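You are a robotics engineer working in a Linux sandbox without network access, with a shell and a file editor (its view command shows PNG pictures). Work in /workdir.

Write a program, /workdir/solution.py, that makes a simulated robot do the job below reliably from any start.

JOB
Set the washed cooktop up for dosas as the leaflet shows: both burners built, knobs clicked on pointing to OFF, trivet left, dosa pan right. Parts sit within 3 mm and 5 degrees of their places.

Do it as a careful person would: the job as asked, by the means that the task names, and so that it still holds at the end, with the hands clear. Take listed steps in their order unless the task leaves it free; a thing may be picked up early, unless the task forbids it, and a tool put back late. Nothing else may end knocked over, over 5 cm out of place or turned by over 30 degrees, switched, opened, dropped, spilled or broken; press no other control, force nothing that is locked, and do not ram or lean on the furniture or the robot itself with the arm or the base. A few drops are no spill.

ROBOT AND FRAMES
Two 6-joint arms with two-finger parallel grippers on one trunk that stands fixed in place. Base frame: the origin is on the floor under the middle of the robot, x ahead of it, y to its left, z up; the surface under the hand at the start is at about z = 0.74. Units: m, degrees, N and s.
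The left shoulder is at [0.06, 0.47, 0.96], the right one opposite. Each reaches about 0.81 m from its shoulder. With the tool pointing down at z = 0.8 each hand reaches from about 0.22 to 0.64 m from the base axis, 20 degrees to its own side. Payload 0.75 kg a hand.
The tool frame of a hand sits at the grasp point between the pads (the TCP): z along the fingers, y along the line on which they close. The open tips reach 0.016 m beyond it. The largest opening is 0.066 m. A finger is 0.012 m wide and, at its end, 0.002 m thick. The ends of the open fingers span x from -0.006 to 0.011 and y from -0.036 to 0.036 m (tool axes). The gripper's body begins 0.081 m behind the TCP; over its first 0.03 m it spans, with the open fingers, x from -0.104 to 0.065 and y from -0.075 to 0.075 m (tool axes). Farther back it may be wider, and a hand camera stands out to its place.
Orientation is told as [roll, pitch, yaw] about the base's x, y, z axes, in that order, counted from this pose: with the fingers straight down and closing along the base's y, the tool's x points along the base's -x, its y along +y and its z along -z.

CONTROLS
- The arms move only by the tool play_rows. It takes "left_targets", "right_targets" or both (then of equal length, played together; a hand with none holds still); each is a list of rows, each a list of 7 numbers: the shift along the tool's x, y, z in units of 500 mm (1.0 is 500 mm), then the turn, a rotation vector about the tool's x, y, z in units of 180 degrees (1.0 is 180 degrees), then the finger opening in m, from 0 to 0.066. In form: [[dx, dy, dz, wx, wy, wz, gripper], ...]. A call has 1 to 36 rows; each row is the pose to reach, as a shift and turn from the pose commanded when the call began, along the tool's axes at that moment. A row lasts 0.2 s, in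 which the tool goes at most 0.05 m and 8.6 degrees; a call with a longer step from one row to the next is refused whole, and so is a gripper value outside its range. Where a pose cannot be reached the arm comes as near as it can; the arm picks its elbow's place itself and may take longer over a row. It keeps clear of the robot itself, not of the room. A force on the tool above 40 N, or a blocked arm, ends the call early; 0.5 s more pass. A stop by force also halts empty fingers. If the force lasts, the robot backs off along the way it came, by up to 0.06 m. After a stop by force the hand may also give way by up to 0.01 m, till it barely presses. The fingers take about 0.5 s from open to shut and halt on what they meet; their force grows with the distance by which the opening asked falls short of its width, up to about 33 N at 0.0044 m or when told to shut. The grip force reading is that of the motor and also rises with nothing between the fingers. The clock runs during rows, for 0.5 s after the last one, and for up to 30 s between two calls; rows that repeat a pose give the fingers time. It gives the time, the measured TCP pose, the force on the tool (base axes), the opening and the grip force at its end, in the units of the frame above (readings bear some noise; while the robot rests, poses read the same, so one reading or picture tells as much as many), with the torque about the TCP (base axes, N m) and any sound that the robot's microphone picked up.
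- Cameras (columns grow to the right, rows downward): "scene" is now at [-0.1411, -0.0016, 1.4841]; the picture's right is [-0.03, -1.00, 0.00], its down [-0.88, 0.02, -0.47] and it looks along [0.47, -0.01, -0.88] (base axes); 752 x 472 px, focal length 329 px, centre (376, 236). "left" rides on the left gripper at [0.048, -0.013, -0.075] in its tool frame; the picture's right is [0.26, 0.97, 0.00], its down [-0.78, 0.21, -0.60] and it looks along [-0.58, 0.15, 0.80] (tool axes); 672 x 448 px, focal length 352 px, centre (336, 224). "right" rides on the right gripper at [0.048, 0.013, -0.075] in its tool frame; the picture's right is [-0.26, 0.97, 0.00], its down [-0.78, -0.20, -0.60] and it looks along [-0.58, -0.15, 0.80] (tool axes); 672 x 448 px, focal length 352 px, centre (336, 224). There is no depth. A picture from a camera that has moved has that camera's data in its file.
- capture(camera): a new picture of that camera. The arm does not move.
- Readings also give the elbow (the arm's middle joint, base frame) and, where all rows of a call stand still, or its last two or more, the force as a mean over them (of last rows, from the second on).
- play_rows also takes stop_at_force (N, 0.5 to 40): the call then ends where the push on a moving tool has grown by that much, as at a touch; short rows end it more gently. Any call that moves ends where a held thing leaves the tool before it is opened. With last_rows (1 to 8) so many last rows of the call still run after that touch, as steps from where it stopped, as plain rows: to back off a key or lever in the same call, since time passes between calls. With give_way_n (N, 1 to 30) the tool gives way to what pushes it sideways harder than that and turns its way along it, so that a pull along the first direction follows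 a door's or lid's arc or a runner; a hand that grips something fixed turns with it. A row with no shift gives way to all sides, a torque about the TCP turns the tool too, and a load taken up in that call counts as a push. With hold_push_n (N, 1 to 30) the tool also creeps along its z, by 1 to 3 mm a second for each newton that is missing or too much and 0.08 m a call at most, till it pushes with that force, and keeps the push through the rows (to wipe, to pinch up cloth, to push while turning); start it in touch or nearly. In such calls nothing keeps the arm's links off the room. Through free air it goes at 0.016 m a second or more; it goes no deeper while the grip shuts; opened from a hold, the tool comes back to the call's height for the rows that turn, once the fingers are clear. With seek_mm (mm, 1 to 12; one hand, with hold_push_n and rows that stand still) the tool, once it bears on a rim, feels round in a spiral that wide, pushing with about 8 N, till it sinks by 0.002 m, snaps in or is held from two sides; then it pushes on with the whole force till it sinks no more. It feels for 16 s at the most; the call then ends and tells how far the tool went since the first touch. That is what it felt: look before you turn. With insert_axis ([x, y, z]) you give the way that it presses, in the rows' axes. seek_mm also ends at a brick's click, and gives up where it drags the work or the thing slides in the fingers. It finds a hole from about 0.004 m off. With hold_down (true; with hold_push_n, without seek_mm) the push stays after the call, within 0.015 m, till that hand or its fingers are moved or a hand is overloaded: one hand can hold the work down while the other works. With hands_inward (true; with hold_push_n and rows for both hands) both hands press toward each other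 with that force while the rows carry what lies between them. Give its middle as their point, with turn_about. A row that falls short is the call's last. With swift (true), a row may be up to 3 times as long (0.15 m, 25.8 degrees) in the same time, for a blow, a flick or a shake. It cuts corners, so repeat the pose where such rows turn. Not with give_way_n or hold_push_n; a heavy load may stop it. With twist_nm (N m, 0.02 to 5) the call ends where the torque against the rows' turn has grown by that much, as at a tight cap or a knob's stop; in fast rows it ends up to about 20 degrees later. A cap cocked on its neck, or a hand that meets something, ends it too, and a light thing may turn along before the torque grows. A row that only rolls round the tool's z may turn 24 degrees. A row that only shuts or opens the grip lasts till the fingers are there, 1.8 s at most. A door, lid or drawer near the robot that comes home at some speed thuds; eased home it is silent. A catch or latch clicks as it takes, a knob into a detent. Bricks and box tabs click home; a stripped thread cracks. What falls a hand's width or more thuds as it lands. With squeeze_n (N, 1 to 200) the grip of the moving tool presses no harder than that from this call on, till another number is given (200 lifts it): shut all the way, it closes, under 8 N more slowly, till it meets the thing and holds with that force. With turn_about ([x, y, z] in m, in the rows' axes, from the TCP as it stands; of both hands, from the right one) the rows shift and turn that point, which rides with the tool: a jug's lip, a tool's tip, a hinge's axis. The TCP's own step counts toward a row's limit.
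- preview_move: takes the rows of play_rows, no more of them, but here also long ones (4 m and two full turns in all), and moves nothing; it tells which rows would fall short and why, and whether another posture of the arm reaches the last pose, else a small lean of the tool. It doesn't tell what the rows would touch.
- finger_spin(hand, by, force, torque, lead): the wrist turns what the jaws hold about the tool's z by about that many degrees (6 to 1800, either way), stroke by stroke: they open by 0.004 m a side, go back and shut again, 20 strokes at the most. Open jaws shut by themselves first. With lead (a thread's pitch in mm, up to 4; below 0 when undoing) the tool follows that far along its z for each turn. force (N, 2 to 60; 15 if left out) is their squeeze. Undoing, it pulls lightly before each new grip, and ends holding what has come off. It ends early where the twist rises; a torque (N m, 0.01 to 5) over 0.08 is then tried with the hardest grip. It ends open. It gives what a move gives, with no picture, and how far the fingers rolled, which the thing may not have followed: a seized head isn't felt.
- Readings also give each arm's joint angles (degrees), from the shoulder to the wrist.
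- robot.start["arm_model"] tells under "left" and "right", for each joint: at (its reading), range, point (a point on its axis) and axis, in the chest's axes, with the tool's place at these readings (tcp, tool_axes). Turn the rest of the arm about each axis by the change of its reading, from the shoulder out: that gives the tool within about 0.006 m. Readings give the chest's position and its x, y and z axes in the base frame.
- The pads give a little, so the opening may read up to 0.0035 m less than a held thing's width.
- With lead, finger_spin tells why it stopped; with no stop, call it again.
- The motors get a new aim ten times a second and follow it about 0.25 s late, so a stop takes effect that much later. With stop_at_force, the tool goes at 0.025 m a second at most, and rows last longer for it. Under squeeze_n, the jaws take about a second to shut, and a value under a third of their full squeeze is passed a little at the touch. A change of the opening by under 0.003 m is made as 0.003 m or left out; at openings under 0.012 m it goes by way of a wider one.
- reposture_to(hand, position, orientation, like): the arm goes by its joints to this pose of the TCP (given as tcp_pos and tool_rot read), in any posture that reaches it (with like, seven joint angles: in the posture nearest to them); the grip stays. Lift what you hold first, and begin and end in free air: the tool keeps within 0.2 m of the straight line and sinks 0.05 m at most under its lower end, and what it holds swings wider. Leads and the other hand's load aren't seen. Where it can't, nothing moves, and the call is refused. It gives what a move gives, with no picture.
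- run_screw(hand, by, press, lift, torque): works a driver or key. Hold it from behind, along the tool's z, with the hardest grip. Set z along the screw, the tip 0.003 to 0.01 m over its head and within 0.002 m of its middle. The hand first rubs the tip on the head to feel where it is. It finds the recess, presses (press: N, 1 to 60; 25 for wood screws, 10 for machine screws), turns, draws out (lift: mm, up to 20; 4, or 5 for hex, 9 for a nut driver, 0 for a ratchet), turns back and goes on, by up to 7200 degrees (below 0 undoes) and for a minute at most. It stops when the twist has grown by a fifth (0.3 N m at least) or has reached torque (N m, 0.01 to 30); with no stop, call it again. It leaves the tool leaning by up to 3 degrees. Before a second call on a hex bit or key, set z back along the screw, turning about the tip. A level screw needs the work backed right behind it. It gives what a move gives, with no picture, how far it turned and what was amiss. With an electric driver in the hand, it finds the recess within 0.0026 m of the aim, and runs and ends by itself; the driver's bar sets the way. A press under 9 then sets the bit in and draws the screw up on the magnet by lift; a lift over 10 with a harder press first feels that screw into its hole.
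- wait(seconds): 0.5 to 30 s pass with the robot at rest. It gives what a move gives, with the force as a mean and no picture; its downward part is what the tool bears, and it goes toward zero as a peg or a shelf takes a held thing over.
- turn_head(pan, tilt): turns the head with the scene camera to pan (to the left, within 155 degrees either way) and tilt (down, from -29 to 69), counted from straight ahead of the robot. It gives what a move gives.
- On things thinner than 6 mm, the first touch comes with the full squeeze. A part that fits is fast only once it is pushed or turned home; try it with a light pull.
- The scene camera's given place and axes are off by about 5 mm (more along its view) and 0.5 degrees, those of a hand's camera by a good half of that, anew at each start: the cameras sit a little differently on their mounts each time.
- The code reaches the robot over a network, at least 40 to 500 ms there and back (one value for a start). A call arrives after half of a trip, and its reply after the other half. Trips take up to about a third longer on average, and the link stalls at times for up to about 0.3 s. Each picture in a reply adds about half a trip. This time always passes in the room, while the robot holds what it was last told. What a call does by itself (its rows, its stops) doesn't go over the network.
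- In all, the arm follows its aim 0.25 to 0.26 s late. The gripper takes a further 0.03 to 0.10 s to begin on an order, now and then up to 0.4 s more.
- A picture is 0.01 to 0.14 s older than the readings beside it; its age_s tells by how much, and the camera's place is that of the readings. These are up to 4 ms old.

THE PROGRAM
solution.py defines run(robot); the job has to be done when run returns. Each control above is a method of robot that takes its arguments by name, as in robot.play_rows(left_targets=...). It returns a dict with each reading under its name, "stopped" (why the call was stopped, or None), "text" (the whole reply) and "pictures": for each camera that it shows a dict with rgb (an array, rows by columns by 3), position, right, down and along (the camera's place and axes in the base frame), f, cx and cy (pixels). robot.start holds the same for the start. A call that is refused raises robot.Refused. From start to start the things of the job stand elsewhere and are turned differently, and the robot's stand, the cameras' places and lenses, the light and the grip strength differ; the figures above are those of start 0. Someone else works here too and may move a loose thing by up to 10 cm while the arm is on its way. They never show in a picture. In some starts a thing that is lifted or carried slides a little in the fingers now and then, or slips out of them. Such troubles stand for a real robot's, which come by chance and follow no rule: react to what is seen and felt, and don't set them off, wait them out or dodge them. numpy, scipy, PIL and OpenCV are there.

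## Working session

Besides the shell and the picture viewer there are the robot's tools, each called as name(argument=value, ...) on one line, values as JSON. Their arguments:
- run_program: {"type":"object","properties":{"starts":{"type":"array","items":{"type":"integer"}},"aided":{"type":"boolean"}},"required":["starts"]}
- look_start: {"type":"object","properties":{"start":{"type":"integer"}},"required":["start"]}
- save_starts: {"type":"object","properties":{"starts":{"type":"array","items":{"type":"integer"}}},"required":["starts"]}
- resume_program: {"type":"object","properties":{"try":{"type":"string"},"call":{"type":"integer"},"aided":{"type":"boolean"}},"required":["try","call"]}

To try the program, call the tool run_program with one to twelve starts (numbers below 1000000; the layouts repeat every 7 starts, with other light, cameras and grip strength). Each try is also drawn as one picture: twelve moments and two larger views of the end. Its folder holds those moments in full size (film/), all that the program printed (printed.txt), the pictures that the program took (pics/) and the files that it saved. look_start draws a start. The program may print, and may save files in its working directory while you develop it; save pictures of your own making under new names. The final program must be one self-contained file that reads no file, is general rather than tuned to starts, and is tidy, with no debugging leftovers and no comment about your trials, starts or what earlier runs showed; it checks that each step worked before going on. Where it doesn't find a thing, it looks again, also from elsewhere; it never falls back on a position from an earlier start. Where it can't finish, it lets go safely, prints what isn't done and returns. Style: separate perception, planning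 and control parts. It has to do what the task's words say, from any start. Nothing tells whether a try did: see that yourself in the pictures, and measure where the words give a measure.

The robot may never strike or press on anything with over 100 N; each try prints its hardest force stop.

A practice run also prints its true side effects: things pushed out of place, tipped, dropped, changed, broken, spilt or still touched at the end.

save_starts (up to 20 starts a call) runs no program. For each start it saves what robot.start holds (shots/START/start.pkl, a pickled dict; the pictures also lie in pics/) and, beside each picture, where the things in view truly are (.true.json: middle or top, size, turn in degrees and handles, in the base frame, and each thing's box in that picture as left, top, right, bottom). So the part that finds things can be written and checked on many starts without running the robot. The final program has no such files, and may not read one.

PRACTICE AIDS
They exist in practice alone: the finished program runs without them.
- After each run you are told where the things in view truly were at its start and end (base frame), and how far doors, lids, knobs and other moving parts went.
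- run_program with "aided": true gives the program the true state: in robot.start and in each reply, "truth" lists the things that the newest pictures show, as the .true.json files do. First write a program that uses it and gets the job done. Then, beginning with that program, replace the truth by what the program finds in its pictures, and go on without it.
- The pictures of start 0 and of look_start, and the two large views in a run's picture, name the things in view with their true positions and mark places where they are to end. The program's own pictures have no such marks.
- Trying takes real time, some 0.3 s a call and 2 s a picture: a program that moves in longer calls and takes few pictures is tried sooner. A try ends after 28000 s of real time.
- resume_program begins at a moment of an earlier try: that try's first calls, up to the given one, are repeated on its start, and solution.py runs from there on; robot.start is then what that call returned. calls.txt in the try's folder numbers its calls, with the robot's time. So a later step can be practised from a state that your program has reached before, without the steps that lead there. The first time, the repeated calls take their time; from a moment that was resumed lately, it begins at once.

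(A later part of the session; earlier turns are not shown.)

```bash
cd /workdir/dev; cat p7_paths.py p8_grips.py
```

```text
from p6_search import *  #dev

# ======================================================================================
# Planning 1: what stands in the way, and paths that keep clear of it.
# ======================================================================================

OPEN = 0.066
EASE = 0.012 * UP


def lattice(xs, ys, zs, step=0.015):
    axes = [np.linspace(low, high, int(np.ceil((high - low) / step)) + 1) for low, high in (xs, ys, zs)]
    return block(*axes)


def shell(xs, ys, zs):
    points = lattice(xs, ys, zs)
    return points[np.isclose(points[:, :, None], np.array([xs, ys, zs])).any((1, 2))]


BODY = np.vstack([shell((-0.104, 0.065), (-0.075, 0.075), (-0.115, -0.081)),
                  shell((0.03, 0.07), (-0.035, 0.035), (-0.1, -0.066)),
                  lattice((-0.11, 0.07), (-0.06, 0.06), (-0.15, -0.15), 0.03),
                  lattice((-0.05, 0.05), (-0.05, 0.05), (-0.24, -0.24), 0.05)])


def finger_points(gap, shares=(0, 0.1, 0.2, 0.35, 0.5, 0.75, 1, 1.25)):
    """Points along the edges of both fingers, in the tool frame."""
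    tip = np.array([(-0.6, 0, 16), (9, 0, 16), (9, 2.5, 16), (-0.6, 2.5, 16)])
    root = np.array([(-21, 5, -40), (21, 5, -40), (21, 27, -40), (-21, 27, -40)])
    points = np.vstack([tip + share * (root - tip) for share in shares])
    return np.vstack([Fingers(gap).points(points, side) for side in (-1, 1)])


class Relief:
    """The height of the table and of all that stands on it, as a map."""
    CELL, CORNER, SIZE = 0.0025, np.array([-0.3, -1.0]), (600, 800)

    def __init__(self, world, without=()):
        cooktop = world.cooktop.pose
        self.heights = np.full(self.SIZE, world.table_height, np.float32)
        self.paint(apply(cooktop, Cooktop.hulls[0]))
        for y in (-Cooktop.BURNER_Y, Cooktop.BURNER_Y):
            self.paint(apply(cooktop, rim_points(Cooktop.WELL_RADIUS, Cooktop.SOCKET_TOP, 40, (0, y))), sunk=True)
            self.paint(apply(cooktop, rim_points(0.004, 0.017, 8, (Cooktop.DIAL_X, y))))
        for hull in Cooktop.SURROUNDINGS:
            self.paint(apply(cooktop, hull))
        for hull in (PLATFORM, *ARM_BASES):
            self.paint(hull)
        for part in world.parts:
            if part.pose is not None and part.holder is None and part not in without:
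                for hull in part.shape.hulls:
                    self.paint(apply(part.pose, hull))
        self._widened = {}

    def cells(self, points):
        return np.rint((points[..., :2] - self.CORNER) / self.CELL).astype(np.int32)

    def paint(self, hull, sunk=False):
        cells = self.cells(hull).clip(0, np.subtract(self.SIZE, 1))
        low, high = cells.min(0), cells.max(0) + 1
        patch, top = self.heights[low[0]:high[0], low[1]:high[1]], hull[:, 2].max()
        mask = np.zeros(patch.shape, np.uint8)
        cv2.fillConvexPoly(mask, cv2.convexHull(np.int32((cells - low)[:, ::-1])), 1)
        patch[(mask > 0) & (sunk | (patch < top))] = top

    def above(self, points, berth):
        """The points' heights over the highest thing within `berth` of each."""
        radius = round(berth / self.CELL)
        if radius not in self._widened:
            self._widened[radius] = widened(self.heights, radius)
        cells = self.cells(points).clip(0, np.subtract(self.SIZE, 1))
        return points[..., 2] - self._widened[radius][cells[..., 0], cells[..., 1]]


def leg_through(hand, tools):
    """The joints through tool poses that lie close together, or None if they leave the arm's range."""
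    leg = [hand.joints_for(tool) for tool in tools]
    margins = [joint_margin(joints) for joints in leg]
    if not min(margins) > min(margins[0] - 2, -4) or np.abs(np.diff(leg, axis=0)).max() > 60:
        return None
    return np.array(leg)


def straight(hand, first, last):
    shift, rotation = last[:3, 3] - first[:3, 3], turn_vector(first[:3, :3].T @ last[:3, :3])
    shares = np.linspace(0, 1, 2 + int(norm(shift) / 0.02 + norm(rotation) / 0.15))
    return leg_through(hand, [pose(first[:3, 3] + s * shift, first[:3, :3] @ turn(s * rotation)) for s in shares])


def sweep(hand, first, last, steady=False):
    """The joints from one pose to another at an even height; if `steady`, with no more tilting than is needed."""
    ends = [hand.joints_for(first), hand.joints_for(last)]
    if joint_margin(ends[1]) < -4:
        return None
    leg = []
    for share in np.linspace(0, 1, 3 + int(np.abs(ends[1] - ends[0]).max() / 5)):
        joints = ends[0] + share * (ends[1] - ends[0])
        tool = hand.tool(joints)
        if steady:
            wrist, level = apply(tool, (0, 0, -HAND)), unit(first[2, :3] + share * (last[2, :3] - first[2, :3]))
            axes = turn(np.cross(tool[:3, :3] @ level, UP)) @ tool[:3, :3]
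            tool = pose(wrist + HAND * axes[:, 2], axes)
        tool[2, 3] = first[2, 3] + share * (last[2, 3] - first[2, 3])
        evened = hand.joints_for(tool)
        leg.append(evened if joint_margin(evened) > -4 and np.abs(evened - joints).max() < 40 else joints)
    return np.array(leg)


def raised(hand, tool, height):
    """The pose lifted to a height, and drawn toward the shoulder where that is out of reach."""
    lifted = shifted(tool, UP * max(height - tool[2, 3], 0))
    inward = unit(hand.linkage.shoulder - apply(lifted, (0, 0, -HAND))) * [1, 1, 0]
    for back in np.arange(0, 0.1, 0.01):
        if joint_margin(hand.joints_for(shifted(lifted, back * inward))) > 0:
            return shifted(lifted, back * inward)
    return lifted


def route(hand, relief, first, last, carried=None, clearance=0.02):
    """Legs that lead up, across as low as is clear, and down again; None if there are none."""
    points = np.vstack([BODY, finger_points(OPEN)])
    if carried is not None:
        points = np.vstack([points, apply(carried.pose, carried.shape.skin)])
    height = min(first[2, 3], last[2, 3])
    while height < 1.25:
        start, end = raised(hand, first, height), raised(hand, last, height)
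        legs = [straight(hand, first, start), sweep(hand, start, end, carried is not None), straight(hand, end, last)]
        if any(leg is None for leg in legs):
            return None
        between = np.vstack([legs[1], (legs[1][1:] + legs[1][:-1]) / 2])
        room = min(relief.above(apply(hand.tool(joints), points), 0.015).min() for joints in between)
        if room >= clearance:
            return legs
        height += np.clip(clearance - room, 0.01, 0.03)
    return None


def way_out(relief, shape, part_pose):
    """The least shift that eases a part off the table and out from under and beside whatever stands higher."""
    points = apply(part_pose, shape.skin) + EASE
    for distance in np.arange(0, 0.041, 0.005) if part_pose[2, 3] < relief.heights.min() + 0.02 else ():
        shifts = [distance * rot_z(heading)[:, 0] for heading in range(0, 360, 20)]
        clear = [shift for shift in shifts if relief.above(points + shift, 0.0075).min() > 0]
        if clear:
            return clear[np.argmax(np.array(clear) @ np.mean(clear, axis=0))] + EASE
    return EASE


def tool_facing(heading, tilt, spin):
    """Tool axes with the fingers leaning by `tilt` toward `heading`, then rolled by `spin`."""
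    return rot_z(heading) @ rot_y(-tilt) @ rot_z(spin) @ FINGERS_DOWN


def heading_to(hand, point):
    x, y = point[:2] - hand.linkage.shoulder[:2]
    return math.atan2(y, x) / DEG


def viewpoints(hand, relief, target, distance, elevation=80, heading=None):
    """Tool poses, best first, from which the camera sees a point clear of the fingers."""
    sight = hand.mount[:3, :3] @ unit(np.array([0, -0.12, 1]))
    points, found = np.vstack([BODY, finger_points(OPEN)]), []
    for tilt in range(-30, 61, 10):
        for spin in range(-165, 166, 15):
            axes = tool_facing(heading_to(hand, target), tilt, spin)
            way = axes @ sight
            tool = pose(target - distance * way - axes @ hand.mount[:3, 3], axes)
            margin = joint_margin(hand.joints_for(tool))
            if margin > 3 and relief.above(apply(tool, points), 0.02).min() > 0.03:
                cost = abs(math.asin(-way[2]) / DEG - elevation) + 0.04 * abs(spin) + max(12 - margin, 0)
                if heading is not None:
                    cost += 0.3 * abs(wrap(math.atan2(way[1], way[0]) / DEG - heading))
                found.append((cost, tool))
    return [tool for _, tool in sorted(found, key=lambda entry: entry[0])]
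from p7_paths import *  #dev

# ======================================================================================
# Planning 2: which hand takes a part, how, and where it puts it.
# ======================================================================================

FINGERTIP, HALF_TIP = np.array([0.0042, 0.0, 0.016]), 0.0048
NEAR, FAR = 0.04, 0.12  # how far the hand stands back from a grip to look at the part


@dataclass
class Grip:
    """Tool poses in a part's frame: those it goes through in `taking` the part, the one it has while `holding` it,
    and those for `leaving` it, from the first touch on. It holds at the gap `width`; it comes and goes with `opening`."""
    taking: list
    holding: np.ndarray
    leaving: list
    width: float
    opening: float
    cost: float

    def turned(self, angle):
        spin = flat_pose(0, 0, 0, angle)
        return replace(self, taking=[spin @ tool for tool in self.taking], holding=spin @ self.holding,
                       leaving=[spin @ tool for tool in self.leaving])


def backed(tool, distance):
    return shifted(tool, -distance * tool[:3, 2])


def grips(point, heading, width, opening, tilts, lean=0.0, depth=0.0, cost=0.0):
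    """Grips across `heading`, tilted about the closing line and leaning along it; lengths in mm.
    The fingertips go `depth` past the point or, with no depth, down to its height."""
    found = []
    for tilt in tilts:
        for spin in (0, 180):
            axes = rot_z(heading) @ rot_x(lean) @ tool_facing(0, tilt, spin)
            tip = np.multiply(point, MM) + (depth * MM * axes[:, 2] if depth else HALF_TIP * abs(axes[2, 0]) * UP)
            tool = pose(tip - axes @ FINGERTIP, axes)
            found.append(Grip([tool], tool, [tool], width * MM, opening * MM, cost + (tilt / 25) ** 2))
    return found


def tray_grips(spin):
    """A tray's inner lip lies flat on the table. Rocking about the inner fingertip raises that side of the tray and
    works the lip up the pad. A tray hangs square to the fingers, so a hand that has to tilt to reach its place
    lands it on one edge and lets it swing flat between the fingers."""
    def raising(x, z, angle):
        return hinge(np.array([x, 0, z]) * MM, rot_y(-angle))

    def taking(tilt):
        tool = grips((68, 0, 0), 90, 43, 52, (tilt,))[spin].holding
        return [raising(46.5, 0, angle) @ tool for angle in np.linspace(0, 23, 7)]

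    def leaving(tilt):
        lip, rim, edge = apply(landed, np.array([(46.5, 0, 2), (89.5, 0, 10.5), (0, -87 * np.sign(tilt), 9)]) * MM)
        swings = [hinge(lip, turn(unit(rim - lip) * angle * DEG)) for angle in np.linspace(tilt, 0, 5 if tilt else 1)]
        creep = np.array([0, 0.11 * MM * tilt, 0])
        return [shifted(swings[0] @ landed @ holding, edge - apply(swing, edge) - creep) for swing in swings]

    holding = grips((66.5, 0, 7), 90, 43, 52, (0,), lean=-17, depth=11.2)[spin].holding @ pose((1.5 * MM, 0, 0))
    landed = raising(-88, 12, 3.5)
    takings = [(taking(tilt), (tilt / 7) ** 2) for tilt in (0, -5, 5, -10, 10)]
    leavings = [(leaving(tilt), (tilt / 20) ** 2) for tilt in range(-30, 31, 5)]
    return [Grip(take, holding, leave, 43 * MM, 52 * MM, first + last)
            for take, first in takings for leave, last in leavings]


GRIPS = {
    Cup: grips((0, 0, 55), 0, 57.4, 66, range(0, 41, 5), depth=10),
    Crown: grips((0, 0, 0.5), 0, 56.8, 66, range(0, 36, 5)),
    Knob: grips((0, 0, 20.5), 0, 12, 24, range(-24, 25, 8)) + [
        grip for heading in range(0, 180, 15) for grip in grips((0, 0, 2), heading, 42, 54, (-20, 0, 20), cost=6)],
    Tray: tray_grips(0) + tray_grips(1),
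    Support: grips((71, 0, 24), 90, 53.5, 66, range(-30, 31, 6), depth=13),
    Trivet: [grip for point, heading in (((48.2, -7, 0.5), 90), ((-48.4, -6, 0.5), 90), ((0, 42.7, 0.5), 0),
                                         ((0, -42.8, 0.5), 0))
             for grip in grips(point, heading, 17, 29, range(-24, 25, 8))],
}


# The open fingers go down on either side of the cup, into the tray's hole, and push its lip to and fro.
CENTRING = [replace(grip, taking=[grip.holding, shifted(grip.holding, (0.018, 0, 0))])
            for grip in grips((3, 0, -6.5), 0, 66, 66, range(0, 46, 5))]


def centring_stroke(tool, way):
    """How far the open fingers go this way until they touch the lip of a tray that sits in the frame's middle."""
    points = apply(tool, finger_points(OPEN, np.linspace(0, 0.3, 35)))
    points = points[points[:, 2] < max(Tray.LIP_TOP, points[:, 2].min() + MM)]
    aside = points @ np.cross(way, UP)
    return (np.sqrt(np.maximum(Tray.HOLE ** 2 - aside ** 2, 0)) - points @ way).min()


def room(relief, tool, opening):
    """How near the gripper comes to anything, but for its fingertips to what lies under them."""
    body, fingers = apply(tool, BODY), apply(tool, finger_points(opening))
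    for berth in (0.0175, 0.0125, 0.0075, 0.005, 0.0025):
        if relief.above(body, berth).min() > berth and relief.above(fingers, berth).min() > -0.008:
            return berth
    return 0.0


def posture_cost(joints):
    """Prefers postures far from the joints' ends and with a bent elbow, which is the steadier."""
    margin = joint_margin(joints)
    return np.inf if margin < 1 else (max(12 - margin, 0) / 6) ** 2 + (max(58 - joints[2], 0) / 14) ** 2


def stance_cost(hand, relief, tools, opening):
    """How awkward it is to come to the first of these tool poses and to leave from the last; infinite if impossible."""
    cost = posture_cost(hand.joints_for(tools[0]))
    if np.isfinite(cost):
        cost = (cost + posture_cost(hand.joints_for(shifted(tools[-1], 0.04 * UP)))) / 2
    if not np.isfinite(cost):
        return np.inf
    tools = [backed(tools[0], NEAR), backed(tools[0], NEAR / 2), *tools[:-2:3], *tools[-2:]]
    leg = leg_through(hand, tools)
    if leg is None or min(map(joint_margin, leg)) < 0:
        return np.inf
    least = min(room(relief, tool, opening) for tool in tools)
    return cost + (0.01 / least) ** 2 if least else np.inf


@dataclass
class Move:
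    hand: Hand
    grip: Grip
    goal: np.ndarray
    cost: float


class Stances:
    """For a part's pose: the cheapest of its like turns for each hand and grip, as (cost, turn)."""

    def __init__(self, relief, shape, part_pose):
        self.relief, self.shape, self.pose, self.known = relief, shape, part_pose, {}
        self.eased = shifted(part_pose, way_out(relief, shape, part_pose))

    def cost(self, hand, grip, tools):
        placed = [*(self.pose @ tools), self.eased @ tools[-1]]
        return stance_cost(hand, self.relief, placed, grip.opening)

    def best(self, hand, grip, taking):
        tools = grip.taking if taking else grip.leaving[::-1]
        key = (hand, np.array(tools).tobytes())
            self.known[key] = min((self.cost(hand, grip, flat_pose(0, 0, 0, angle) @ tools), angle)
                                  for angle in range(0, 360, self.shape.period or 10))


def best_move(hands, source, target):
    """The cheapest way to bring a part from one pose to another with a single grip."""
    best = Move(None, None, None, np.inf)
    for hand in hands:
        if max(norm(end.pose[:3, 3] - hand.linkage.shoulder) for end in (source, target)) > 0.85:
            continue
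        for grip in GRIPS[type(source.shape)]:
            leaving, last_turn = target.best(hand, grip, taking=False)
            if grip.cost + leaving < best.cost:
                taking, first_turn = source.best(hand, grip, taking=True)
                if grip.cost + leaving + taking < best.cost:
                    goal = target.pose @ flat_pose(0, 0, 0, last_turn - first_turn)
                    best = Move(hand, grip.turned(first_turn), goal, grip.cost + leaving + taking)
    return best


def plan_move(world, part, goal, stopovers, detour=6.0):
    """The next move toward the goal: straight there, or to a stopover for another grip or the other hand."""
    relief, hands = Relief(world, [part]), world.hands.values()
    source, target = (Stances(relief, part.shape, end) for end in (part.pose, goal))
    best = best_move(hands, source, target)
    for stopover in stopovers if best.cost > detour + 4 else ():
        middle = Stances(relief, part.shape, stopover)
        first = best_move(hands, source, middle)
        if first.cost + detour < best.cost:
            cost = first.cost + detour + best_move(hands, middle, target).cost
            best = replace(first, cost=cost) if cost < best.cost else best
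    return best if np.isfinite(best.cost) else None


def plan_adjustment(world, part, goal):
    """The best hand and grip for shifting a part that already lies close to its goal."""
    kind = type(part.shape)
    stances = Stances(Relief(world, world.parts), part.shape, goal) if kind is Tray else Stances(
        Relief(world, [part]), part.shape, part.pose)
    turned = yaw_of(inverse(goal) @ part.pose)
    like, moves = turned - wrap(turned, kind.period) if kind.period else 0, []
    for hand in world.hands.values():
        for grip in CENTRING if kind is Tray else GRIPS[kind]:
            cost, angle = stances.best(hand, grip, taking=True)
            moves.append(Move(hand, grip.turned(angle), goal @ flat_pose(0, 0, 0, like), grip.cost + cost))
    return min((move for move in moves if np.isfinite(move.cost)), key=lambda move: move.cost, default=None)
```

```bash
cd /workdir/dev; cat p9_arm.py pa_looks.py
```

```text
from p8b_pan import *  #dev

# ======================================================================================
# Control 1: moving the soft arms.
# ======================================================================================

JOINT_STIFFNESS = np.array([0.75, 4.6, 4.0, 0.18, 0.65, 0.18])  # N m a degree
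STILL = np.array([0.07, 0.1, 0.12, 0.06, 0.06, 0.15])  # degrees; a joint that has less to go is left at rest
FAST, CARRY, SLOW, CREEP = 0.035, 0.026, 0.010, 0.004  # m a row


class Setback(Exception):
    """A step didn't go as planned; it may be tried again."""


class Link:
    """The robot's controls, with the newest readings and the sounds that were heard."""

    def __init__(self, robot):
        self.robot, self.readings, self.sounds = robot, robot.start, ""

    def call(self, control, **arguments):
        reply = getattr(self.robot, control)(**arguments)
        log_call(control, arguments, reply)  #dev
        self.sounds += str(reply.get("heard", ""))
        if "left_tcp_pos" in reply:
            self.readings = reply
        return reply

    def capture(self, camera):
        return Picture(self.call("capture", camera=camera)["pictures"][camera])


class Arm:
    """Leads each joint's aim ahead of where it is to be, by its sag and its friction."""

    def __init__(self, link, hand):
        self.link, self.hand, self.name = link, hand, hand.name
        self.aim = read_tool(link.readings, self.name)
        self.opening = OPEN
        self.load = 0.0
        self.bias, self.extra_friction, self.last_ways = np.zeros((3, 6))

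    @property
    def joints(self):
        return self.hand.linkage.joints(read_tool(self.link.readings, self.name))

    @property
    def tool(self):
        return self.hand.tool(self.joints)

    @property
    def gap(self):
        return self.link.readings[self.name + "_finger_gap"]

    def reposture(self, tool):
        angles = Rotation.from_matrix(tool[:3, :3] @ FINGERS_DOWN).as_euler("xyz", degrees=True)
        like = np.insert(self.hand.linkage.joints(tool), 2, 0)
        reply = self.link.call("reposture_to", hand=self.name, position=tool[:3, 3].tolist(),
                               orientation=angles.tolist(), like=like.tolist())
        self.aim = read_tool(reply, self.name) if reply["stopped"] else tool

    def row(self, aim):
        return [*(difference(self.aim, aim) / np.repeat([0.5, np.pi], 3)).tolist(), self.opening]

    def yielding(self, joints, force):
        """How far the joints give under a force at the TCP."""
        return self.hand.linkage.jacobian(joints).T @ force / DEG / JOINT_STIFFNESS

    def lead(self, joints, ways):
        """How far the aim has to be ahead of joints that move these ways (1, -1, or 0 at rest)."""
        lead = ways * (joint_friction(joints) + self.extra_friction) - gravity_sag(joints) + self.bias
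        return lead + self.yielding(joints, self.load * UP) if self.load else lead

    def aims_along(self, path):
        """The aims that take the joints along a path. At the end they let up, so that the joints don't creep on."""
        ways, aims = np.zeros(6), []
        for index, joints in enumerate(path):
            ahead = path[index:] - joints
            moves = np.abs(ahead) > STILL
            ways = np.where(moves.any(0), np.sign(ahead[moves.argmax(0), range(6)]), ways)
            if index == 0:
                aims.append(joints + self.lead(joints, 0.6 * ways))
            aims.append(joints + self.lead(joints, ways))
        self.last_ways = ways
        aims += [aims[-1], aims[-1], path[-1] + self.lead(path[-1], 0)]
        return [self.hand.linkage.tool(aim) for aim in aims]

    def learn(self, wanted):
        """Takes what a free move fell short by into the next one."""
        short = (wanted - self.joints) * np.abs(self.last_ways)
        log("  short", wanted - self.joints, self.last_ways.astype(int), "bias", self.bias, "fr", self.extra_friction)  #dev
        self.bias = np.clip(self.bias + short - 0.8 * np.clip(short, -0.5, 0.5), -2, 2)
        self.extra_friction = np.clip(self.extra_friction + 0.1 * np.clip(short, -0.5, 0.5) * self.last_ways, -0.2, 0.4)

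    def follow(self, legs, pace, **options):
        follow({self: legs}, pace, **options)

    def glide(self, target, pace, **options):
        self.follow([straight(self.hand, self.tool, target)], pace, **options)

    def settle(self, target, point=(0, 0, 0), tolerance=1.0 * MM, height_tolerance=4 * MM, tries=5):
        """Corrects until a point of the tool is at its place, by the nimble wrist alone where that will do."""
        allowed = np.array([tolerance, tolerance, height_tolerance, 1.5 * DEG, 1.5 * DEG, 0.7 * DEG])

        def miss(joints):
            tool = self.hand.tool(joints)
            return np.r_[apply(tool, point) - apply(target, point),
                         turn_vector(tool[:3, :3] @ target[:3, :3].T)] / allowed

        stuck = 0
        for _ in range(tries):
            joints = self.joints
            log("  settle", miss(joints) * allowed / U6)  #dev
            if norm(miss(joints)[:2]) < 1 and np.abs(miss(joints)).max() < 1:
                return
            slopes = np.array([miss(joints + 0.01 * step) - miss(joints) for step in np.eye(6)[3:]]).T / 0.01
            goal = joints - np.r_[0, 0, 0, np.linalg.lstsq(slopes, miss(joints), rcond=None)[0]]
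            if np.abs(miss(goal)).max() < 0.75:
                self.follow([np.array([joints, goal])], CREEP)
            else:
                self.glide(target, CREEP)
            stuck += norm((miss(self.joints) * allowed)[:3]) > max(4 * MM, 0.75 * norm((miss(joints) * allowed)[:3]))
            if stuck == 2:
                raise Setback("the hand is blocked")
        log("  settle gave up", miss(self.joints) * allowed / U6)  #dev

    def relax(self):
        """Stops pressing or bearing, and stays where it is."""
        self.load = 0.0
        self.glide(self.tool, CREEP, free=False)

    def set_opening(self, opening, rows=3, **options):
        self.opening = float(np.clip(opening, 0, OPEN))
        return play({self: [self.aim] * rows}, **options)


def play(moves, **options):
    """Plays rows that take each arm through its aims, in calls of the allowed length. Tells why they stopped, if so."""
    steps, previous = [], [arm.aim for arm in moves]
    for aims in zip(*moves.values()):
        strides = [difference(first, last) for first, last in zip(previous, aims)]
        count = 1 + int(max(max(norm(stride[:3]) / 0.048, norm(stride[3:]) / (8.3 * DEG)) for stride in strides))
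        steps += [[first @ nudge(stride * (index + 1) / count) for first, stride in zip(previous, strides)]
                  for index in range(count)]
        previous = aims
    link = next(iter(moves)).link
    for first in range(0, len(steps), 36):
        chunks = dict(zip(moves, zip(*steps[first:first + 36])))
        rows = {arm.name + "_targets": [arm.row(aim) for aim in chunk] for arm, chunk in chunks.items()}
        reply = link.call("play_rows", **rows, **options)
        for arm, chunk in chunks.items():
            arm.aim = read_tool(reply, arm.name) if reply["stopped"] else chunk[-1]
        if reply["stopped"]:
            return reply["stopped"]
    return None


def paced(arms, legs, pace):
    """The joints of legs that these arms go together, one set a row, starting and ending gently."""
    lengths = []
    for arm, leg in zip(arms, legs):
        tools = [arm.hand.linkage.tool(joints) for joints in leg]
        steps = [difference(first, last) for first, last in zip(tools, tools[1:])]
        lengths.append([max(norm(step[:3]), 0.27 * norm(step[3:]), 1e-9) for step in steps])
    rows = np.r_[0, np.cumsum(np.max(lengths, axis=0))] / pace
    count = int(np.ceil(rows[-1] + min(rows[-1], 2)))
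    speeds = np.minimum(np.minimum(np.arange(count) + 1, count - np.arange(count)), 3)
    marks = np.cumsum(speeds) / speeds.sum() * rows[-1]
    return [np.array([np.interp(marks, rows, column) for column in leg.T]).T for leg in legs]


def follow(routes, pace, free=True, **options):
    """Moves each arm along its legs of joints. The move is `free` if nothing holds the hands back."""
    if any(leg is None for legs in routes.values() for leg in legs):
        raise Setback("a pose is out of reach")
    stages = [paced(routes, legs, pace) for legs in zip(*routes.values()) if np.ptp(legs, axis=1).max() > 0.01]
    paths = {arm: np.vstack([arm.joints] + [stage[index] for stage in stages]) for index, arm in enumerate(routes)}
    if stopped := play({arm: arm.aims_along(path) for arm, path in paths.items()}, **options):
        raise Setback(stopped)
    for arm, path in paths.items() if free else ():
        arm.learn(path[-1])
from p9_arm import *  #dev

# ======================================================================================
# Control 2: looking.
# ======================================================================================


class Crew:
    """Both arms and the cameras, working on one picture of the world."""
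    HEAD_TILT = 52
    # Poses over the cooktop for calibrating a hand: x, y toward its own side, z, tilt, spin.
    CALIBRATION = ((-0.13, 0.165, 0.10, 5, -100), (-0.13, 0.165, 0.10, 5, -15), (-0.15, 0.0, 0.12, 25, 0),
                   (-0.13, 0.165, 0.10, 5, 75), (-0.12, 0.02, 0.13, 32, 155), (-0.02, 0.135, 0.13, 35, 155))
    SURVEY = ((0.3, 0), (0.3, -0.24), (0.3, 0.24), (0.32, -0.48), (0.32, 0.48), (0.63, 0.42), (0.63, -0.42),
              (0.25, 0.1), (0.25, -0.1), (0.55, 0.1), (0.55, -0.2), (0.45, -0.62), (0.45, 0.6))

    def __init__(self, robot, shapes):
        self.link = Link(robot)
        self.world = World(robot.start, shapes)
        self.arms = [Arm(self.link, hand) for hand in self.world.hands.values()]
        self.seated, self.clicked, self.last_seen = set(), set(), {}

    def arm_of(self, hand):
        return next(arm for arm in self.arms if arm.hand is hand)

    def rest_pose(self, arm):
        return pose((0.28, 0.52 * arm.hand.side, 1.08), tool_facing(0, 0, 0))

    def travel(self, arm, target, carried=None, without=(), pace=FAST):
        for other in self.arms:
            if other is not arm:
                self.park(other)
        self.take_route(arm, target, carried, without, pace)

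    def take_route(self, arm, target, carried=None, without=(), pace=FAST):
        legs = route(arm.hand, Relief(self.world, without), arm.tool, target, carried)
        if legs is None:
            raise Setback("there is no clear way")
        arm.follow(legs, pace)

    def park(self, arm):
        if norm(arm.tool[:3, 3] - self.rest_pose(arm)[:3, 3]) > 0.06:
            self.take_route(arm, self.rest_pose(arm))

    def snap(self, arm):
        return self.world.view(self.link.capture(arm.name), arm.hand, arm.gap)

    def overview(self):
        for arm in self.arms:
            self.park(arm)
        return self.world.view(self.link.capture("scene"), self.world.head)

    def find_cooktop(self):
        for arm in self.arms:
            arm.reposture(self.rest_pose(arm))
        for tilt in (self.HEAD_TILT, self.HEAD_TILT - 8, self.HEAD_TILT + 8):
            self.link.call("turn_head", pan=0, tilt=tilt)
            view = self.world.view(self.link.capture("scene"), self.world.head)
            self.world.put(self.world.cooktop, flat_pose(0.61, -0.03, 0.835), spread((40, 40, 3), (0.05, 0.05, 3)))
            if self.world.observe(view, self.world.cooktop):
                return view
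        raise Setback("the cooktop is not in sight")

    def calibrate(self, arm):
        """Finds the camera's seat and the joints' offsets from several looks at the cooktop."""
        hand, pictures = arm.hand, []
        for x, y, z, tilt, spin in self.CALIBRATION:
            point = apply(self.world.cooktop.pose, (x, y * hand.side, z))
            tool = pose(point, tool_facing(heading_to(hand, point), tilt, spin * hand.side))
            if joint_margin(hand.joints_for(tool)) > 0:
                self.travel(arm, tool)
                pictures.append(self.link.capture(arm.name))
        if len(pictures) < 3 or not hand.find_mount(pictures, arm.gap):
            raise Setback("a hand camera can't be calibrated")
        world = self.world
        pictures.sort(key=lambda picture: -world.match(world.view(picture, hand, arm.gap), world.cooktop))
        fits = [world.observe(world.view(picture, hand, arm.gap), world.cooktop, 1.3) for picture in pictures]
        log("calibrated", arm.name, hand.errors[:8], self.world.cooktop.pose[:3, 3] / MM)  #dev
        if sum(fit is not None for fit in fits) < 3:
            raise Setback("an arm can't be calibrated")

    def get_bearings(self, arm):
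        """A new view, with the cooktop and the burners' cups taken in."""
        view = self.snap(arm)
        self.world.observe(view, self.world.cooktop)
        for part in self.seated:
            if type(part.shape) in (Cup, Crown) and self.world.share_in_sight(view, part) > 0.5:
                self.world.observe(view, part)
        return view

    def inspect(self, point, distance=0.32, elevation=80, heading=None):
        """A view of a point through the hand camera that gets there best."""
        relief = Relief(self.world)
        arms = sorted(self.arms, key=lambda arm: norm(arm.hand.linkage.shoulder - point))
        for arm, farther in product(arms, (0, 0.05, 0.1)):
            for tool in viewpoints(arm.hand, relief, point, distance + farther, elevation, heading)[:3]:
                if route(arm.hand, relief, arm.tool, tool) is not None:
                    arm.opening = OPEN
                    self.travel(arm, tool)
                    return self.get_bearings(arm)
        raise Setback("a place can't be looked at")

    def spot(self, view, part):
        """Finds a part where it is expected, or close by."""
        if self.world.observe(view, part):
            return True
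        wider = slack(part.pose, (6, 2, 5), 7) if part.holder else leeway(part.shape, (9, 9, 1), 1, 7)
        self.world.loosen(part, wider)
        if self.world.observe(view, part, strictness=1.1):
            return True
        self.world.loosen(part, -wider)
        return False

    def verify(self, part):
        """Looks down on a part that has been let go. If it isn't there, it may have come to rest askew."""
        top = apply(part.pose, part.shape.height * UP)
        views = []
        for distance, elevation in ((0.14 + part.shape.radius, 90), (0.3, 70)):
            views.append(self.inspect(top, distance, elevation))
            if self.world.observe(views[-1], part):
                return
        self.world.loosen(part, leeway(part.shape, (10, 10, 5), 6, 10))
        if not all([self.world.observe(view, part) for view in views]):
            self.miss(part)
            raise Setback(f"the {part.shape.name} is not where it was put")

    def review(self, view):
        """Follows the loose parts that lie in plain sight; those that aren't there count as missing."""
        for part in self.world.parts:
            if part.pose is not None and part.holder is None and part not in self.seated:
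                if self.world.share_in_sight(view, part) > 0.7 and not self.spot(view, part):
                    self.miss(part)

    def miss(self, part):
        log("MISSING", part.shape.name, part.pose[:3, 3] / MM)  #dev
        self.last_seen[part], part.pose, part.holder = part.pose[:3, 3], None, None

    def missing(self):
        return [part for part in self.world.parts if part.pose is None]

    def survey(self):
        """Looks for missing parts: where they were last seen, from the head, and then all over the table."""
        for part, point in list(self.last_seen.items()):
            for heading in (None, 90, -90):
                if part.pose is None:
                    point = np.r_[point[:2], floors(self.world, point[None])]
                    discover(self.world, self.inspect(point, elevation=80 if heading is None else 65, heading=heading), point)
        self.last_seen.clear()
        if self.missing():
            discover(self.world, self.overview())
        for x, y in self.SURVEY:
            if self.missing():
                view = self.inspect(np.array([x, y, self.world.table_height]))
                self.review(view)
                discover(self.world, view)
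```

```bash
cd /workdir/dev; cat pb_hands.py pd_job.py
```

```text
from pa_looks import *  #dev

# ======================================================================================
# Control 3: taking a part and putting it down with one hand.
# ======================================================================================

HOVER = {Cup: 0.037, Tray: 0.012, Crown: 0.015, Knob: 0.016, Support: 0.014, Trivet: 0.012}
WEIGHT = {Cup: 1.0, Tray: 0.5, Crown: 1.0, Knob: 0.2, Support: 2.3, Trivet: 1.5}
USUAL_PLAY, PLAY = ((1.5, 1.5, 2), (3, 4, 4)), {Tray: ((1.5, 0.5, 1.2), (1.2, 3, 3))}  # of a part in a grip
LIGHT_SQUEEZE, FULL_SQUEEZE = 16, 200
ROCKING_PUSH, KNOB_PUSHES = 9, (16, 23, 28, 33)


class Handler(Crew):
    def confirm(self, arm, part, either_way=False):
        """Makes sure that the part lies where it was thought to and, if asked, the same way round."""
        view, shape = self.snap(arm), part.shape
        if not self.spot(view, part):
            self.miss(part)
            raise Setback(f"the {shape.name} is not where it was")
        if either_way and shape.period:
            found = sight(view, shape, part.pose, self.world.mask_for(view, part))
            if abs(wrap(yaw_of(found.pose) - yaw_of(part.pose), shape.period)) > 10:
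                self.world.put(part, found.pose, leeway(shape, (4, 4, 1), 0.5, 4))
                self.spot(view, part)
                raise Setback(f"the {shape.name} is turned another way")

    def approach(self, arm, part, grip):
        """Comes to a stop just short of the grip, looking at the part on the way."""
        def stance(back):
            return backed(part.pose @ grip.taking[0], back)

        relief = Relief(self.world, [part])
        backs = [back for back in (FAR, 0.08) if joint_margin(arm.hand.joints_for(stance(back))) > 0
                 and all(room(relief, stance(share * back), OPEN) > 0.005 for share in (1, 0.7))]
        arm.opening = OPEN if backs else grip.opening
        for back in backs[:1]:
            self.travel(arm, stance(back))
            self.confirm(arm, part, either_way=True)
            arm.opening = grip.opening
            arm.glide(stance(NEAR), CARRY)
        if not backs:
            self.travel(arm, stance(NEAR))
        self.confirm(arm, part, either_way=not backs)
        if np.isinf(stance_cost(arm.hand, Relief(self.world, [part]), part.pose @ grip.taking, grip.opening)):
            raise Setback("there is no room for the grip")
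        arm.settle(stance(NEAR), FINGERTIP, tolerance=1.5 * MM)

    def reach_in(self, arm, tool):
        arm.glide(shifted(tool, -1.5 * MM * UP), SLOW, free=False)
        log("at grip", difference(tool, arm.tool) / U6, "dz", (arm.tool - tool)[2, 3] / MM)  #dev
        if difference(tool, arm.tool)[2] < -4.5 * MM:
            raise Setback("the fingers have met something")

    def holds(self, arm, grip):
        return arm.opening == 0 and abs(arm.gap - grip.width) < min(6 * MM, 0.5 * grip.width)

    def check_hold(self, arm, grip):
        if not self.holds(arm, grip):
            raise Setback("the grip doesn't hold")

    def rock(self, arm, part, grip):
        """Grips lightly with the fingertips pressed on the table, and rocks through the grip's poses."""
        self.reach_in(arm, part.pose @ grip.taking[0])
        arm.load = -ROCKING_PUSH
        arm.glide(shifted(part.pose @ grip.taking[0], -2 * MM * UP), CREEP, free=False)
        arm.set_opening(0, rows=6, squeeze_n=LIGHT_SQUEEZE)
        log("rock from", difference(part.pose @ grip.taking[0], arm.tool) / U6, arm.gap / MM)  #dev
        self.check_hold(arm, grip)
        start = shifted(arm.tool, -MM * UP) @ inverse(grip.taking[0])
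        arm.follow([leg_through(arm.hand, start @ grip.taking)], 1.5 * CREEP, free=False)
        log("rocked", difference(part.pose @ grip.taking[-1], arm.tool) / U6, arm.gap / MM)  #dev

    def take(self, arm, part, grip):
        world = self.world
        self.approach(arm, part, grip)
        log_truth(self, part, "before")  #dev
        if len(grip.taking) > 1:
            self.rock(arm, part, grip)
            held = inverse(grip.holding)
        else:
            self.reach_in(arm, part.pose @ grip.holding)
            held = inverse(arm.tool) @ part.pose
        arm.set_opening(0, rows=4, squeeze_n=FULL_SQUEEZE)
        log("gap", arm.gap / MM, self.link.readings[arm.name + "_gripper_force"])  #dev
        self.check_hold(arm, grip)
        aside = way_out(Relief(world, [part]), part.shape, part.pose)
        world.put(part, held, slack(held, *PLAY.get(type(part.shape), USUAL_PLAY)), arm.hand)
        arm.load = WEIGHT[type(part.shape)]
        log("aside", aside / MM)  #dev
        steps = [0 * UP, EASE, aside + 2 * MM * UP, aside + 0.028 * UP]
        arm.follow([leg_through(arm.hand, [shifted(arm.tool, step) for step in steps])], SLOW)
        self.check_hold(arm, grip)
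        self.spot(self.snap(arm), part)
        log("gap", arm.gap / MM, "in hand", difference(inverse(grip.holding), part.pose) / U6, self.link.readings[arm.name + "_contact_force"])  #dev
        log_truth(self, part, "lifted")  #dev

    def look(self, arm, part):
        return self.spot(self.get_bearings(arm), part)

    def put(self, arm, part, seat, grip):
        """Brings the held part to a seat (in the cooktop's frame) and lets go of it."""
        world, kind = self.world, type(part.shape)
        touching = seat @ grip.leaving[0] @ inverse(grip.holding)

        def stance(height):
            return shifted(world.cooktop.pose @ touching, height * UP) @ inverse(part.pose)

        self.travel(arm, stance(HOVER[kind] + 0.02), carried=part, pace=CARRY)
        world.loosen(part, slack(part.pose, (1, 0.3, 0.7), (0.7, 3, 1)))
        self.look(arm, part)
        log("gap", arm.gap / MM, "in hand", difference(inverse(grip.holding), part.pose) / U6, self.link.readings[arm.name + "_contact_force"])  #dev
        arm.glide(stance(HOVER[kind]), SLOW)
        world.loosen(part, slack(part.pose, 0.3, 0.3))
        self.look(arm, part)
        self.check_hold(arm, grip)
        log_truth(self, part, "hover")  #dev
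        if kind is Knob and abs(seat[0, 3] - Cooktop.DIAL_X) < MM:
            self.thread(arm, part, stance)
            self.click(arm, part, KNOB_PUSHES if grip.width < 0.02 else ())
        elif kind in (Support, Trivet):
            self.lay(arm, part, stance(0))
        else:
            self.land(arm, part, stance, grip)
        self.snap(arm); log_truth(self, part, "down")  #dev
        self.let_go(arm, part, seat, grip)

    def land(self, arm, part, stance, grip):
        kind = type(part.shape)
        arm.settle(stance(HOVER[kind]), part.pose[:3, 3])
        landing = stance(-2 * MM) @ inverse(grip.leaving[0]) @ grip.leaving
        arm.follow([leg_through(arm.hand, [arm.tool, *landing])], SLOW if kind is Cup else CREEP, free=False)
        log("down", (arm.tool @ part.pose - landing[-1] @ part.pose)[:3, 3] / MM - 2 * UP, difference(landing[-1], arm.tool)[3:] / DEG, self.link.readings[arm.name + "_contact_force"])  #dev
        if (arm.tool @ part.pose - landing[-1] @ part.pose)[2, 3] > 9 * MM:
            raise Setback(f"the {part.shape.name} doesn't go down")
        arm.relax()

    def lay(self, arm, part, tool):
        """Holds the part true just over its seat, so that it settles straight down when the fingers open."""
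        target = shifted(tool, 2.5 * MM * UP)
        arm.glide(target, CREEP, free=False)
        arm.settle(target, part.pose[:3, 3], tolerance=0.7 * MM, height_tolerance=2 * MM, tries=6)
        log("laid", (arm.tool @ part.pose - tool @ part.pose)[:3, 3] / MM, difference(tool, arm.tool)[3:] / DEG)  #dev

    def thread(self, arm, knob, stance):
        """Lowers a knob over its spindle, feeling round for it if need be, and turns it true."""
        def on_spindle():
            log("thread", (arm.tool @ knob.pose - stance(0) @ knob.pose)[:3, 3] / MM, yaw_of(arm.tool @ inverse(stance(0))), self.link.readings[arm.name + "_contact_force"])  #dev
            return (arm.tool @ knob.pose - stance(0) @ knob.pose)[2, 3] < 6.5 * MM

        arm.settle(stance(HOVER[Knob]), knob.pose[:3, 3], tolerance=0.6 * MM)
        self.link.sounds = ""
        arm.glide(stance(7 * MM), CREEP, free=False)
        arm.load = -4
        arm.glide(stance(2 * MM), CREEP, free=False)
        if not on_spindle():
            play({arm: [arm.aim] * 2}, hold_push_n=9, seek_mm=5, insert_axis=(-arm.aim[2, :3]).tolist())
        if not on_spindle():
            raise Setback("the knob doesn't go onto its spindle")
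        self.world.loosen(knob, slack(knob.pose, 0.7, 2))
        self.look(arm, knob)
        self.turn_true(arm, knob, stance(0) @ knob.pose)
        on_spindle()  #dev

    def turn_true(self, arm, knob, goal):
        """Turns a knob about its spindle until it points as the goal does."""
        for _ in range(3):
            where = arm.tool @ knob.pose
            angle = wrap(yaw_of(goal) - yaw_of(where))
            log("turn true", angle, self.link.readings[arm.name + "_wrist_torque"])  #dev
            if abs(angle) < 1:
                return
            arm.glide(hinge(where[:3, 3], rot_z(angle)) @ arm.tool, CREEP, free=False)

    def click(self, arm, knob, pushes=KNOB_PUSHES):
        """Pushes a knob down, harder each time, until it is heard to snap on."""
        tool = arm.tool
        for push in pushes:
            if "snap" in self.link.sounds or "click" in self.link.sounds:
                break
            arm.load = -push
            arm.glide(shifted(tool, -MM * UP), CREEP, free=False)
            self.link.call("wait", seconds=0.5)
            log("press", push, (arm.tool - tool)[:3, 3] / MM, self.link.readings[arm.name + "_contact_force"], self.link.sounds)  #dev
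        if "snap" in self.link.sounds or "click" in self.link.sounds:
            self.clicked.add(knob)
        arm.relax()

    def let_go(self, arm, part, seat, grip):
        self.expect_at(part, seat)
        arm.set_opening(grip.opening, rows=4, squeeze_n=FULL_SQUEEZE)
        arm.load = 0.0
        arm.glide(backed(arm.tool, NEAR), SLOW)

    def expect_at(self, part, seat):
        self.world.put(part, self.world.cooktop.pose @ seat, leeway(part.shape, (3, 3, 0.6), 0.6, 3))

    def adjust(self, arm, part, seat, grip):
        """Corrects a part by what it was seen to be off from above. The slanting view from the grip is less true,
        so it only tells how far the part has been moved since."""
        world, kind = self.world, type(part.shape)
        correction = world.cooktop.pose @ seat @ inverse(part.pose)
        self.approach(arm, part, grip)
        self.reach_in(arm, part.pose @ grip.holding)
        world.loosen(part, leeway(part.shape, 2, 1, 1))
        self.spot(self.snap(arm), part)
        goal, held = correction @ part.pose, inverse(arm.tool) @ part.pose
        log_truth(self, part, "before")  #dev
        arm.set_opening(0, rows=4, squeeze_n=FULL_SQUEEZE)
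        self.check_hold(arm, grip)
        world.put(part, held, slack(held, *USUAL_PLAY), arm.hand)
        if kind is not Knob:
            arm.load = WEIGHT[kind]
            arm.glide(shifted(arm.tool, 5 * MM * UP), CREEP, free=False)
        self.spot(self.snap(arm), part)
        log("gap", arm.gap / MM, "moved in hand", difference(held, part.pose) / U6); log_truth(self, part, "lifted")  #dev
        if kind is Knob:
            self.link.sounds = ""
            self.turn_true(arm, part, goal)
            self.click(arm, part, () if part in self.clicked else KNOB_PUSHES)
        else:
            self.lay(arm, part, goal @ inverse(part.pose))
        self.snap(arm); log_truth(self, part, "down")  #dev
        self.let_go(arm, part, seat, grip)

    def centre(self, arm, tray, seat, grip):
        """Pushes a tray to the middle of its well, backward and then forward, with the open fingers in its hole."""
        off = (inverse(self.world.cooktop.pose) @ tray.pose - seat)[:3, 3] * [1, 1, 0]
        aimed = shifted(seat, -0.25 * off)

        def stance(shift=0):
            return self.world.cooktop.pose @ aimed @ shifted(grip.holding, shift)

        arm.opening = OPEN
        self.travel(arm, backed(stance(), NEAR))
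        self.get_bearings(arm)
        arm.settle(backed(stance(), NEAR), FINGERTIP)
        self.reach_in(arm, stance())
        ahead = unit((grip.taking[1] - grip.taking[0])[:3, 3])
        for way, spare in ((-ahead, 0), (ahead, MM)):
            for share in (0.7, 0.9, 1, 1):
                here = inverse(self.world.cooktop.pose @ aimed) @ arm.tool
                gone, stroke = (here - grip.holding)[:3, 3], centring_stroke(here, way) - spare
                if stroke > 0.8 * MM:
                    level = shifted(here, -gone[2] / 2 * UP)
                    arm.glide(stance((gone @ way + share * (centring_stroke(level, way) - spare)) * way + gone[2] / 2 * UP), CREEP)
                here = inverse(self.world.cooktop.pose @ aimed) @ arm.tool; log("stroke", way @ ahead, "spare", centring_stroke(here, way) / MM, "along", (here - grip.holding)[:3, 3] @ ahead / MM, "aside", (here - grip.holding)[:3, 3] @ np.cross(UP, ahead) / MM, "z", (here - grip.holding)[2, 3] / MM)  #dev
            self.snap(arm); log_truth(self, tray, "stroke"); log("ahead", ahead, "seat", (self.world.cooktop.pose @ seat)[:3, 3] / MM)  #dev
        arm.glide(stance(), CREEP)
        arm.glide(backed(stance(), NEAR), SLOW)
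        self.expect_at(tray, seat)

    def back_off(self, arm):
        """Opens the hand, after lowering what it still holds onto whatever is under it, and draws it back."""
        for part in self.world.parts:
            if part.holder is arm.hand:
                if arm.gap > 2 * MM:
                    drop = Relief(self.world).above(apply(arm.tool @ part.pose, part.shape.skin), 0).min()
                    arm.glide(shifted(arm.tool, -max(drop, 0) * UP), SLOW, free=False)
                part.pose = arm.tool @ part.pose
                self.miss(part)
        arm.load, arm.bias = 0.0, np.zeros(6)
        if arm.opening == 0:
            arm.set_opening(arm.gap + 0.012, squeeze_n=FULL_SQUEEZE)
        if Relief(self.world).above(apply(arm.tool, FINGERTIP), 0.02) < 0.02:
            arm.glide(backed(arm.tool, 0.03), SLOW)
from pc_pan import *  #dev

# ======================================================================================
# The job.
# ======================================================================================


@dataclass(eq=False)
class Place:
    """Where the leaflet wants a part: on which side (1 is left), and its pose in the cooktop's frame."""
    kind: type
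    side: int
    x: float
    z: float
    yaw: float
    part: Thing = None

    @property
    def seat(self):
        return flat_pose(self.x, self.side * Cooktop.BURNER_Y, self.z, self.yaw)

    @property
    def name(self):
        return ("left " if self.side > 0 else "right ") + self.kind.name


def leaflet():
    """The places in the leaflet's order."""
    steps = ((Cup, (1, -1), 0, -0.0699, 0), (Tray, (1, -1), 0, -0.0109, 0), (Crown, (1, -1), 0, -0.004, 0),
             (Knob, (1, -1), Cooktop.DIAL_X, 0.004, 0), (Support, (-1, 1), 0, 0.001, 45),
             (Trivet, (1,), 0, 0.0283, -90), (Pan, (-1,), 0, 0.0318, -65))
    return [Place(kind, side, x, z, yaw) for kind, sides, x, z, yaw in steps for side in sides]


class Cook(PanHandler):
    TRIES = 10
    STOPOVER_X = -0.148

    def __init__(self, robot):
        self.places = leaflet()
        super().__init__(robot, [place.kind() for place in sorted(self.places, key=lambda place: -place.kind().radius)])

    def misfit(self, place):
        """How far the part is from its place, as a share of what the job allows."""
        miss, period = inverse(self.world.cooktop.pose @ place.seat) @ place.part.pose, place.kind.period
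        yaw = wrap(yaw_of(miss), period) if period else 0
        return max(norm(miss[:3, 3]) / (3 * MM), lean_of(miss) / 5, abs(yaw) / 5)

    def choose(self, place):
        """The free part of the right kind that lies farthest to the place's side."""
        free = [part for part in self.world.parts if type(part.shape) is place.kind and part not in self.seated]
        if any(part.pose is None for part in free):
            self.survey()
        free = [part for part in free if part.pose is not None]
        if not free:
            raise Setback(f"no {place.kind.name} is to be found")
        near = [part for part in free if norm((part.pose - self.world.cooktop.pose @ place.seat)[:2, 3]) < 0.03]
        return near[0] if near else max(free, key=lambda part: place.side * part.pose[1, 3])

    def aim_for(self, place):
        """The place's pose. A support has to go down round its tray, so it meets that halfway."""
        goal = self.world.cooktop.pose @ place.seat
        if place.kind is Support:
            tray = next(other.part for other in self.places if other.kind is Tray and other.side == place.side)
            return shifted(goal, (tray.pose - goal)[:3, 3] * [0.5, 0.5, 0])
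        return goal

    def bring(self, place):
        """Makes one move that brings the part to its place, or nearer to it."""
        part, cooktop = place.part, self.world.cooktop.pose
        period, goal = part.shape.period, self.aim_for(place)
        stopovers = [cooktop @ flat_pose(self.STOPOVER_X, 0, 0, yaw) for yaw in range(0, period or 1, max(15, period // 12))]
        in_place = self.misfit(place) < 2.7 and place.kind not in (Cup, Crown)
        move = plan_adjustment(self.world, part, goal) if in_place else plan_move(self.world, part, goal, stopovers)
        if move is None:
            raise Setback(f"no grip on the {part.shape.name} is in reach")
        arm, seat = self.arm_of(move.hand), inverse(cooktop) @ move.goal
        log("=====", place.name, arm.name, "adjust" if in_place else "", "tilt", 180 - lean_of(move.grip.taking[0]), 180 - lean_of(move.grip.leaving[0]), "w", move.grip.width / MM, "cost", move.cost, "goal", seat[:3, 3] / MM, yaw_of(seat))  #dev
        if in_place:
            (self.centre if place.kind is Tray else self.adjust)(arm, part, seat, move.grip)
        else:
            self.take(arm, part, move.grip)
            self.deliver(arm, part, seat, move.grip)

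    def deliver(self, arm, part, seat, grip):
        """Puts the held part on its seat, trying again while the hand still has it."""
        for _ in range(3):
            try:
                return self.put(arm, part, seat, grip)
            except Setback as setback:
                log("SETBACK in put", setback, arm.gap / MM)  #dev
                if part.holder is None:
                    raise
                self.link.call("wait", seconds=0.5)
                if not self.holds(arm, grip):
                    if norm((arm.tool @ part.pose - self.world.cooktop.pose @ seat)[:3, 3]) > 0.03:
                        raise
                    return self.let_go(arm, part, seat, grip)
                arm.load = WEIGHT[type(part.shape)]
                arm.glide(shifted(arm.tool, 0.02 * UP), SLOW)
                self.world.loosen(part, slack(part.pose, 2, 4))
        raise Setback(f"the {part.shape.name} doesn't go onto its place")

    def fill(self, place):
        """Works on a place until its part is seen to sit there; tells whether it does."""
        corrections = 4 if place.kind in (Cup, Crown) else 0
        for _ in range(self.TRIES):
            try:
                place.part = self.choose(place)
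                if self.misfit(place) < 4:
                    self.verify(place.part)
                    log_misfit(self, place)  #dev
                    if self.misfit(place) < min(0.65 + 0.06 * corrections, 0.88) and (
                            place.kind is not Knob or place.part in self.clicked):
                        self.seated.add(place.part)
                        return True
                    corrections += 1
                self.bring(place)
            except Setback as setback:
                log("SETBACK", setback)  #dev
                for arm in self.arms:
                    self.back_off(arm)
        return False

    def set_up(self):
        self.find_cooktop()
        for arm in self.arms:
            self.calibrate(arm)
        self.survey()

    def work(self):
        for place in self.places:
            checkpoint(self)  #dev
            if place.kind is Pan: return  #dev
            if place.part not in self.seated and not self.fill(place):
                break
        for arm in self.arms:
            self.park(arm)
```

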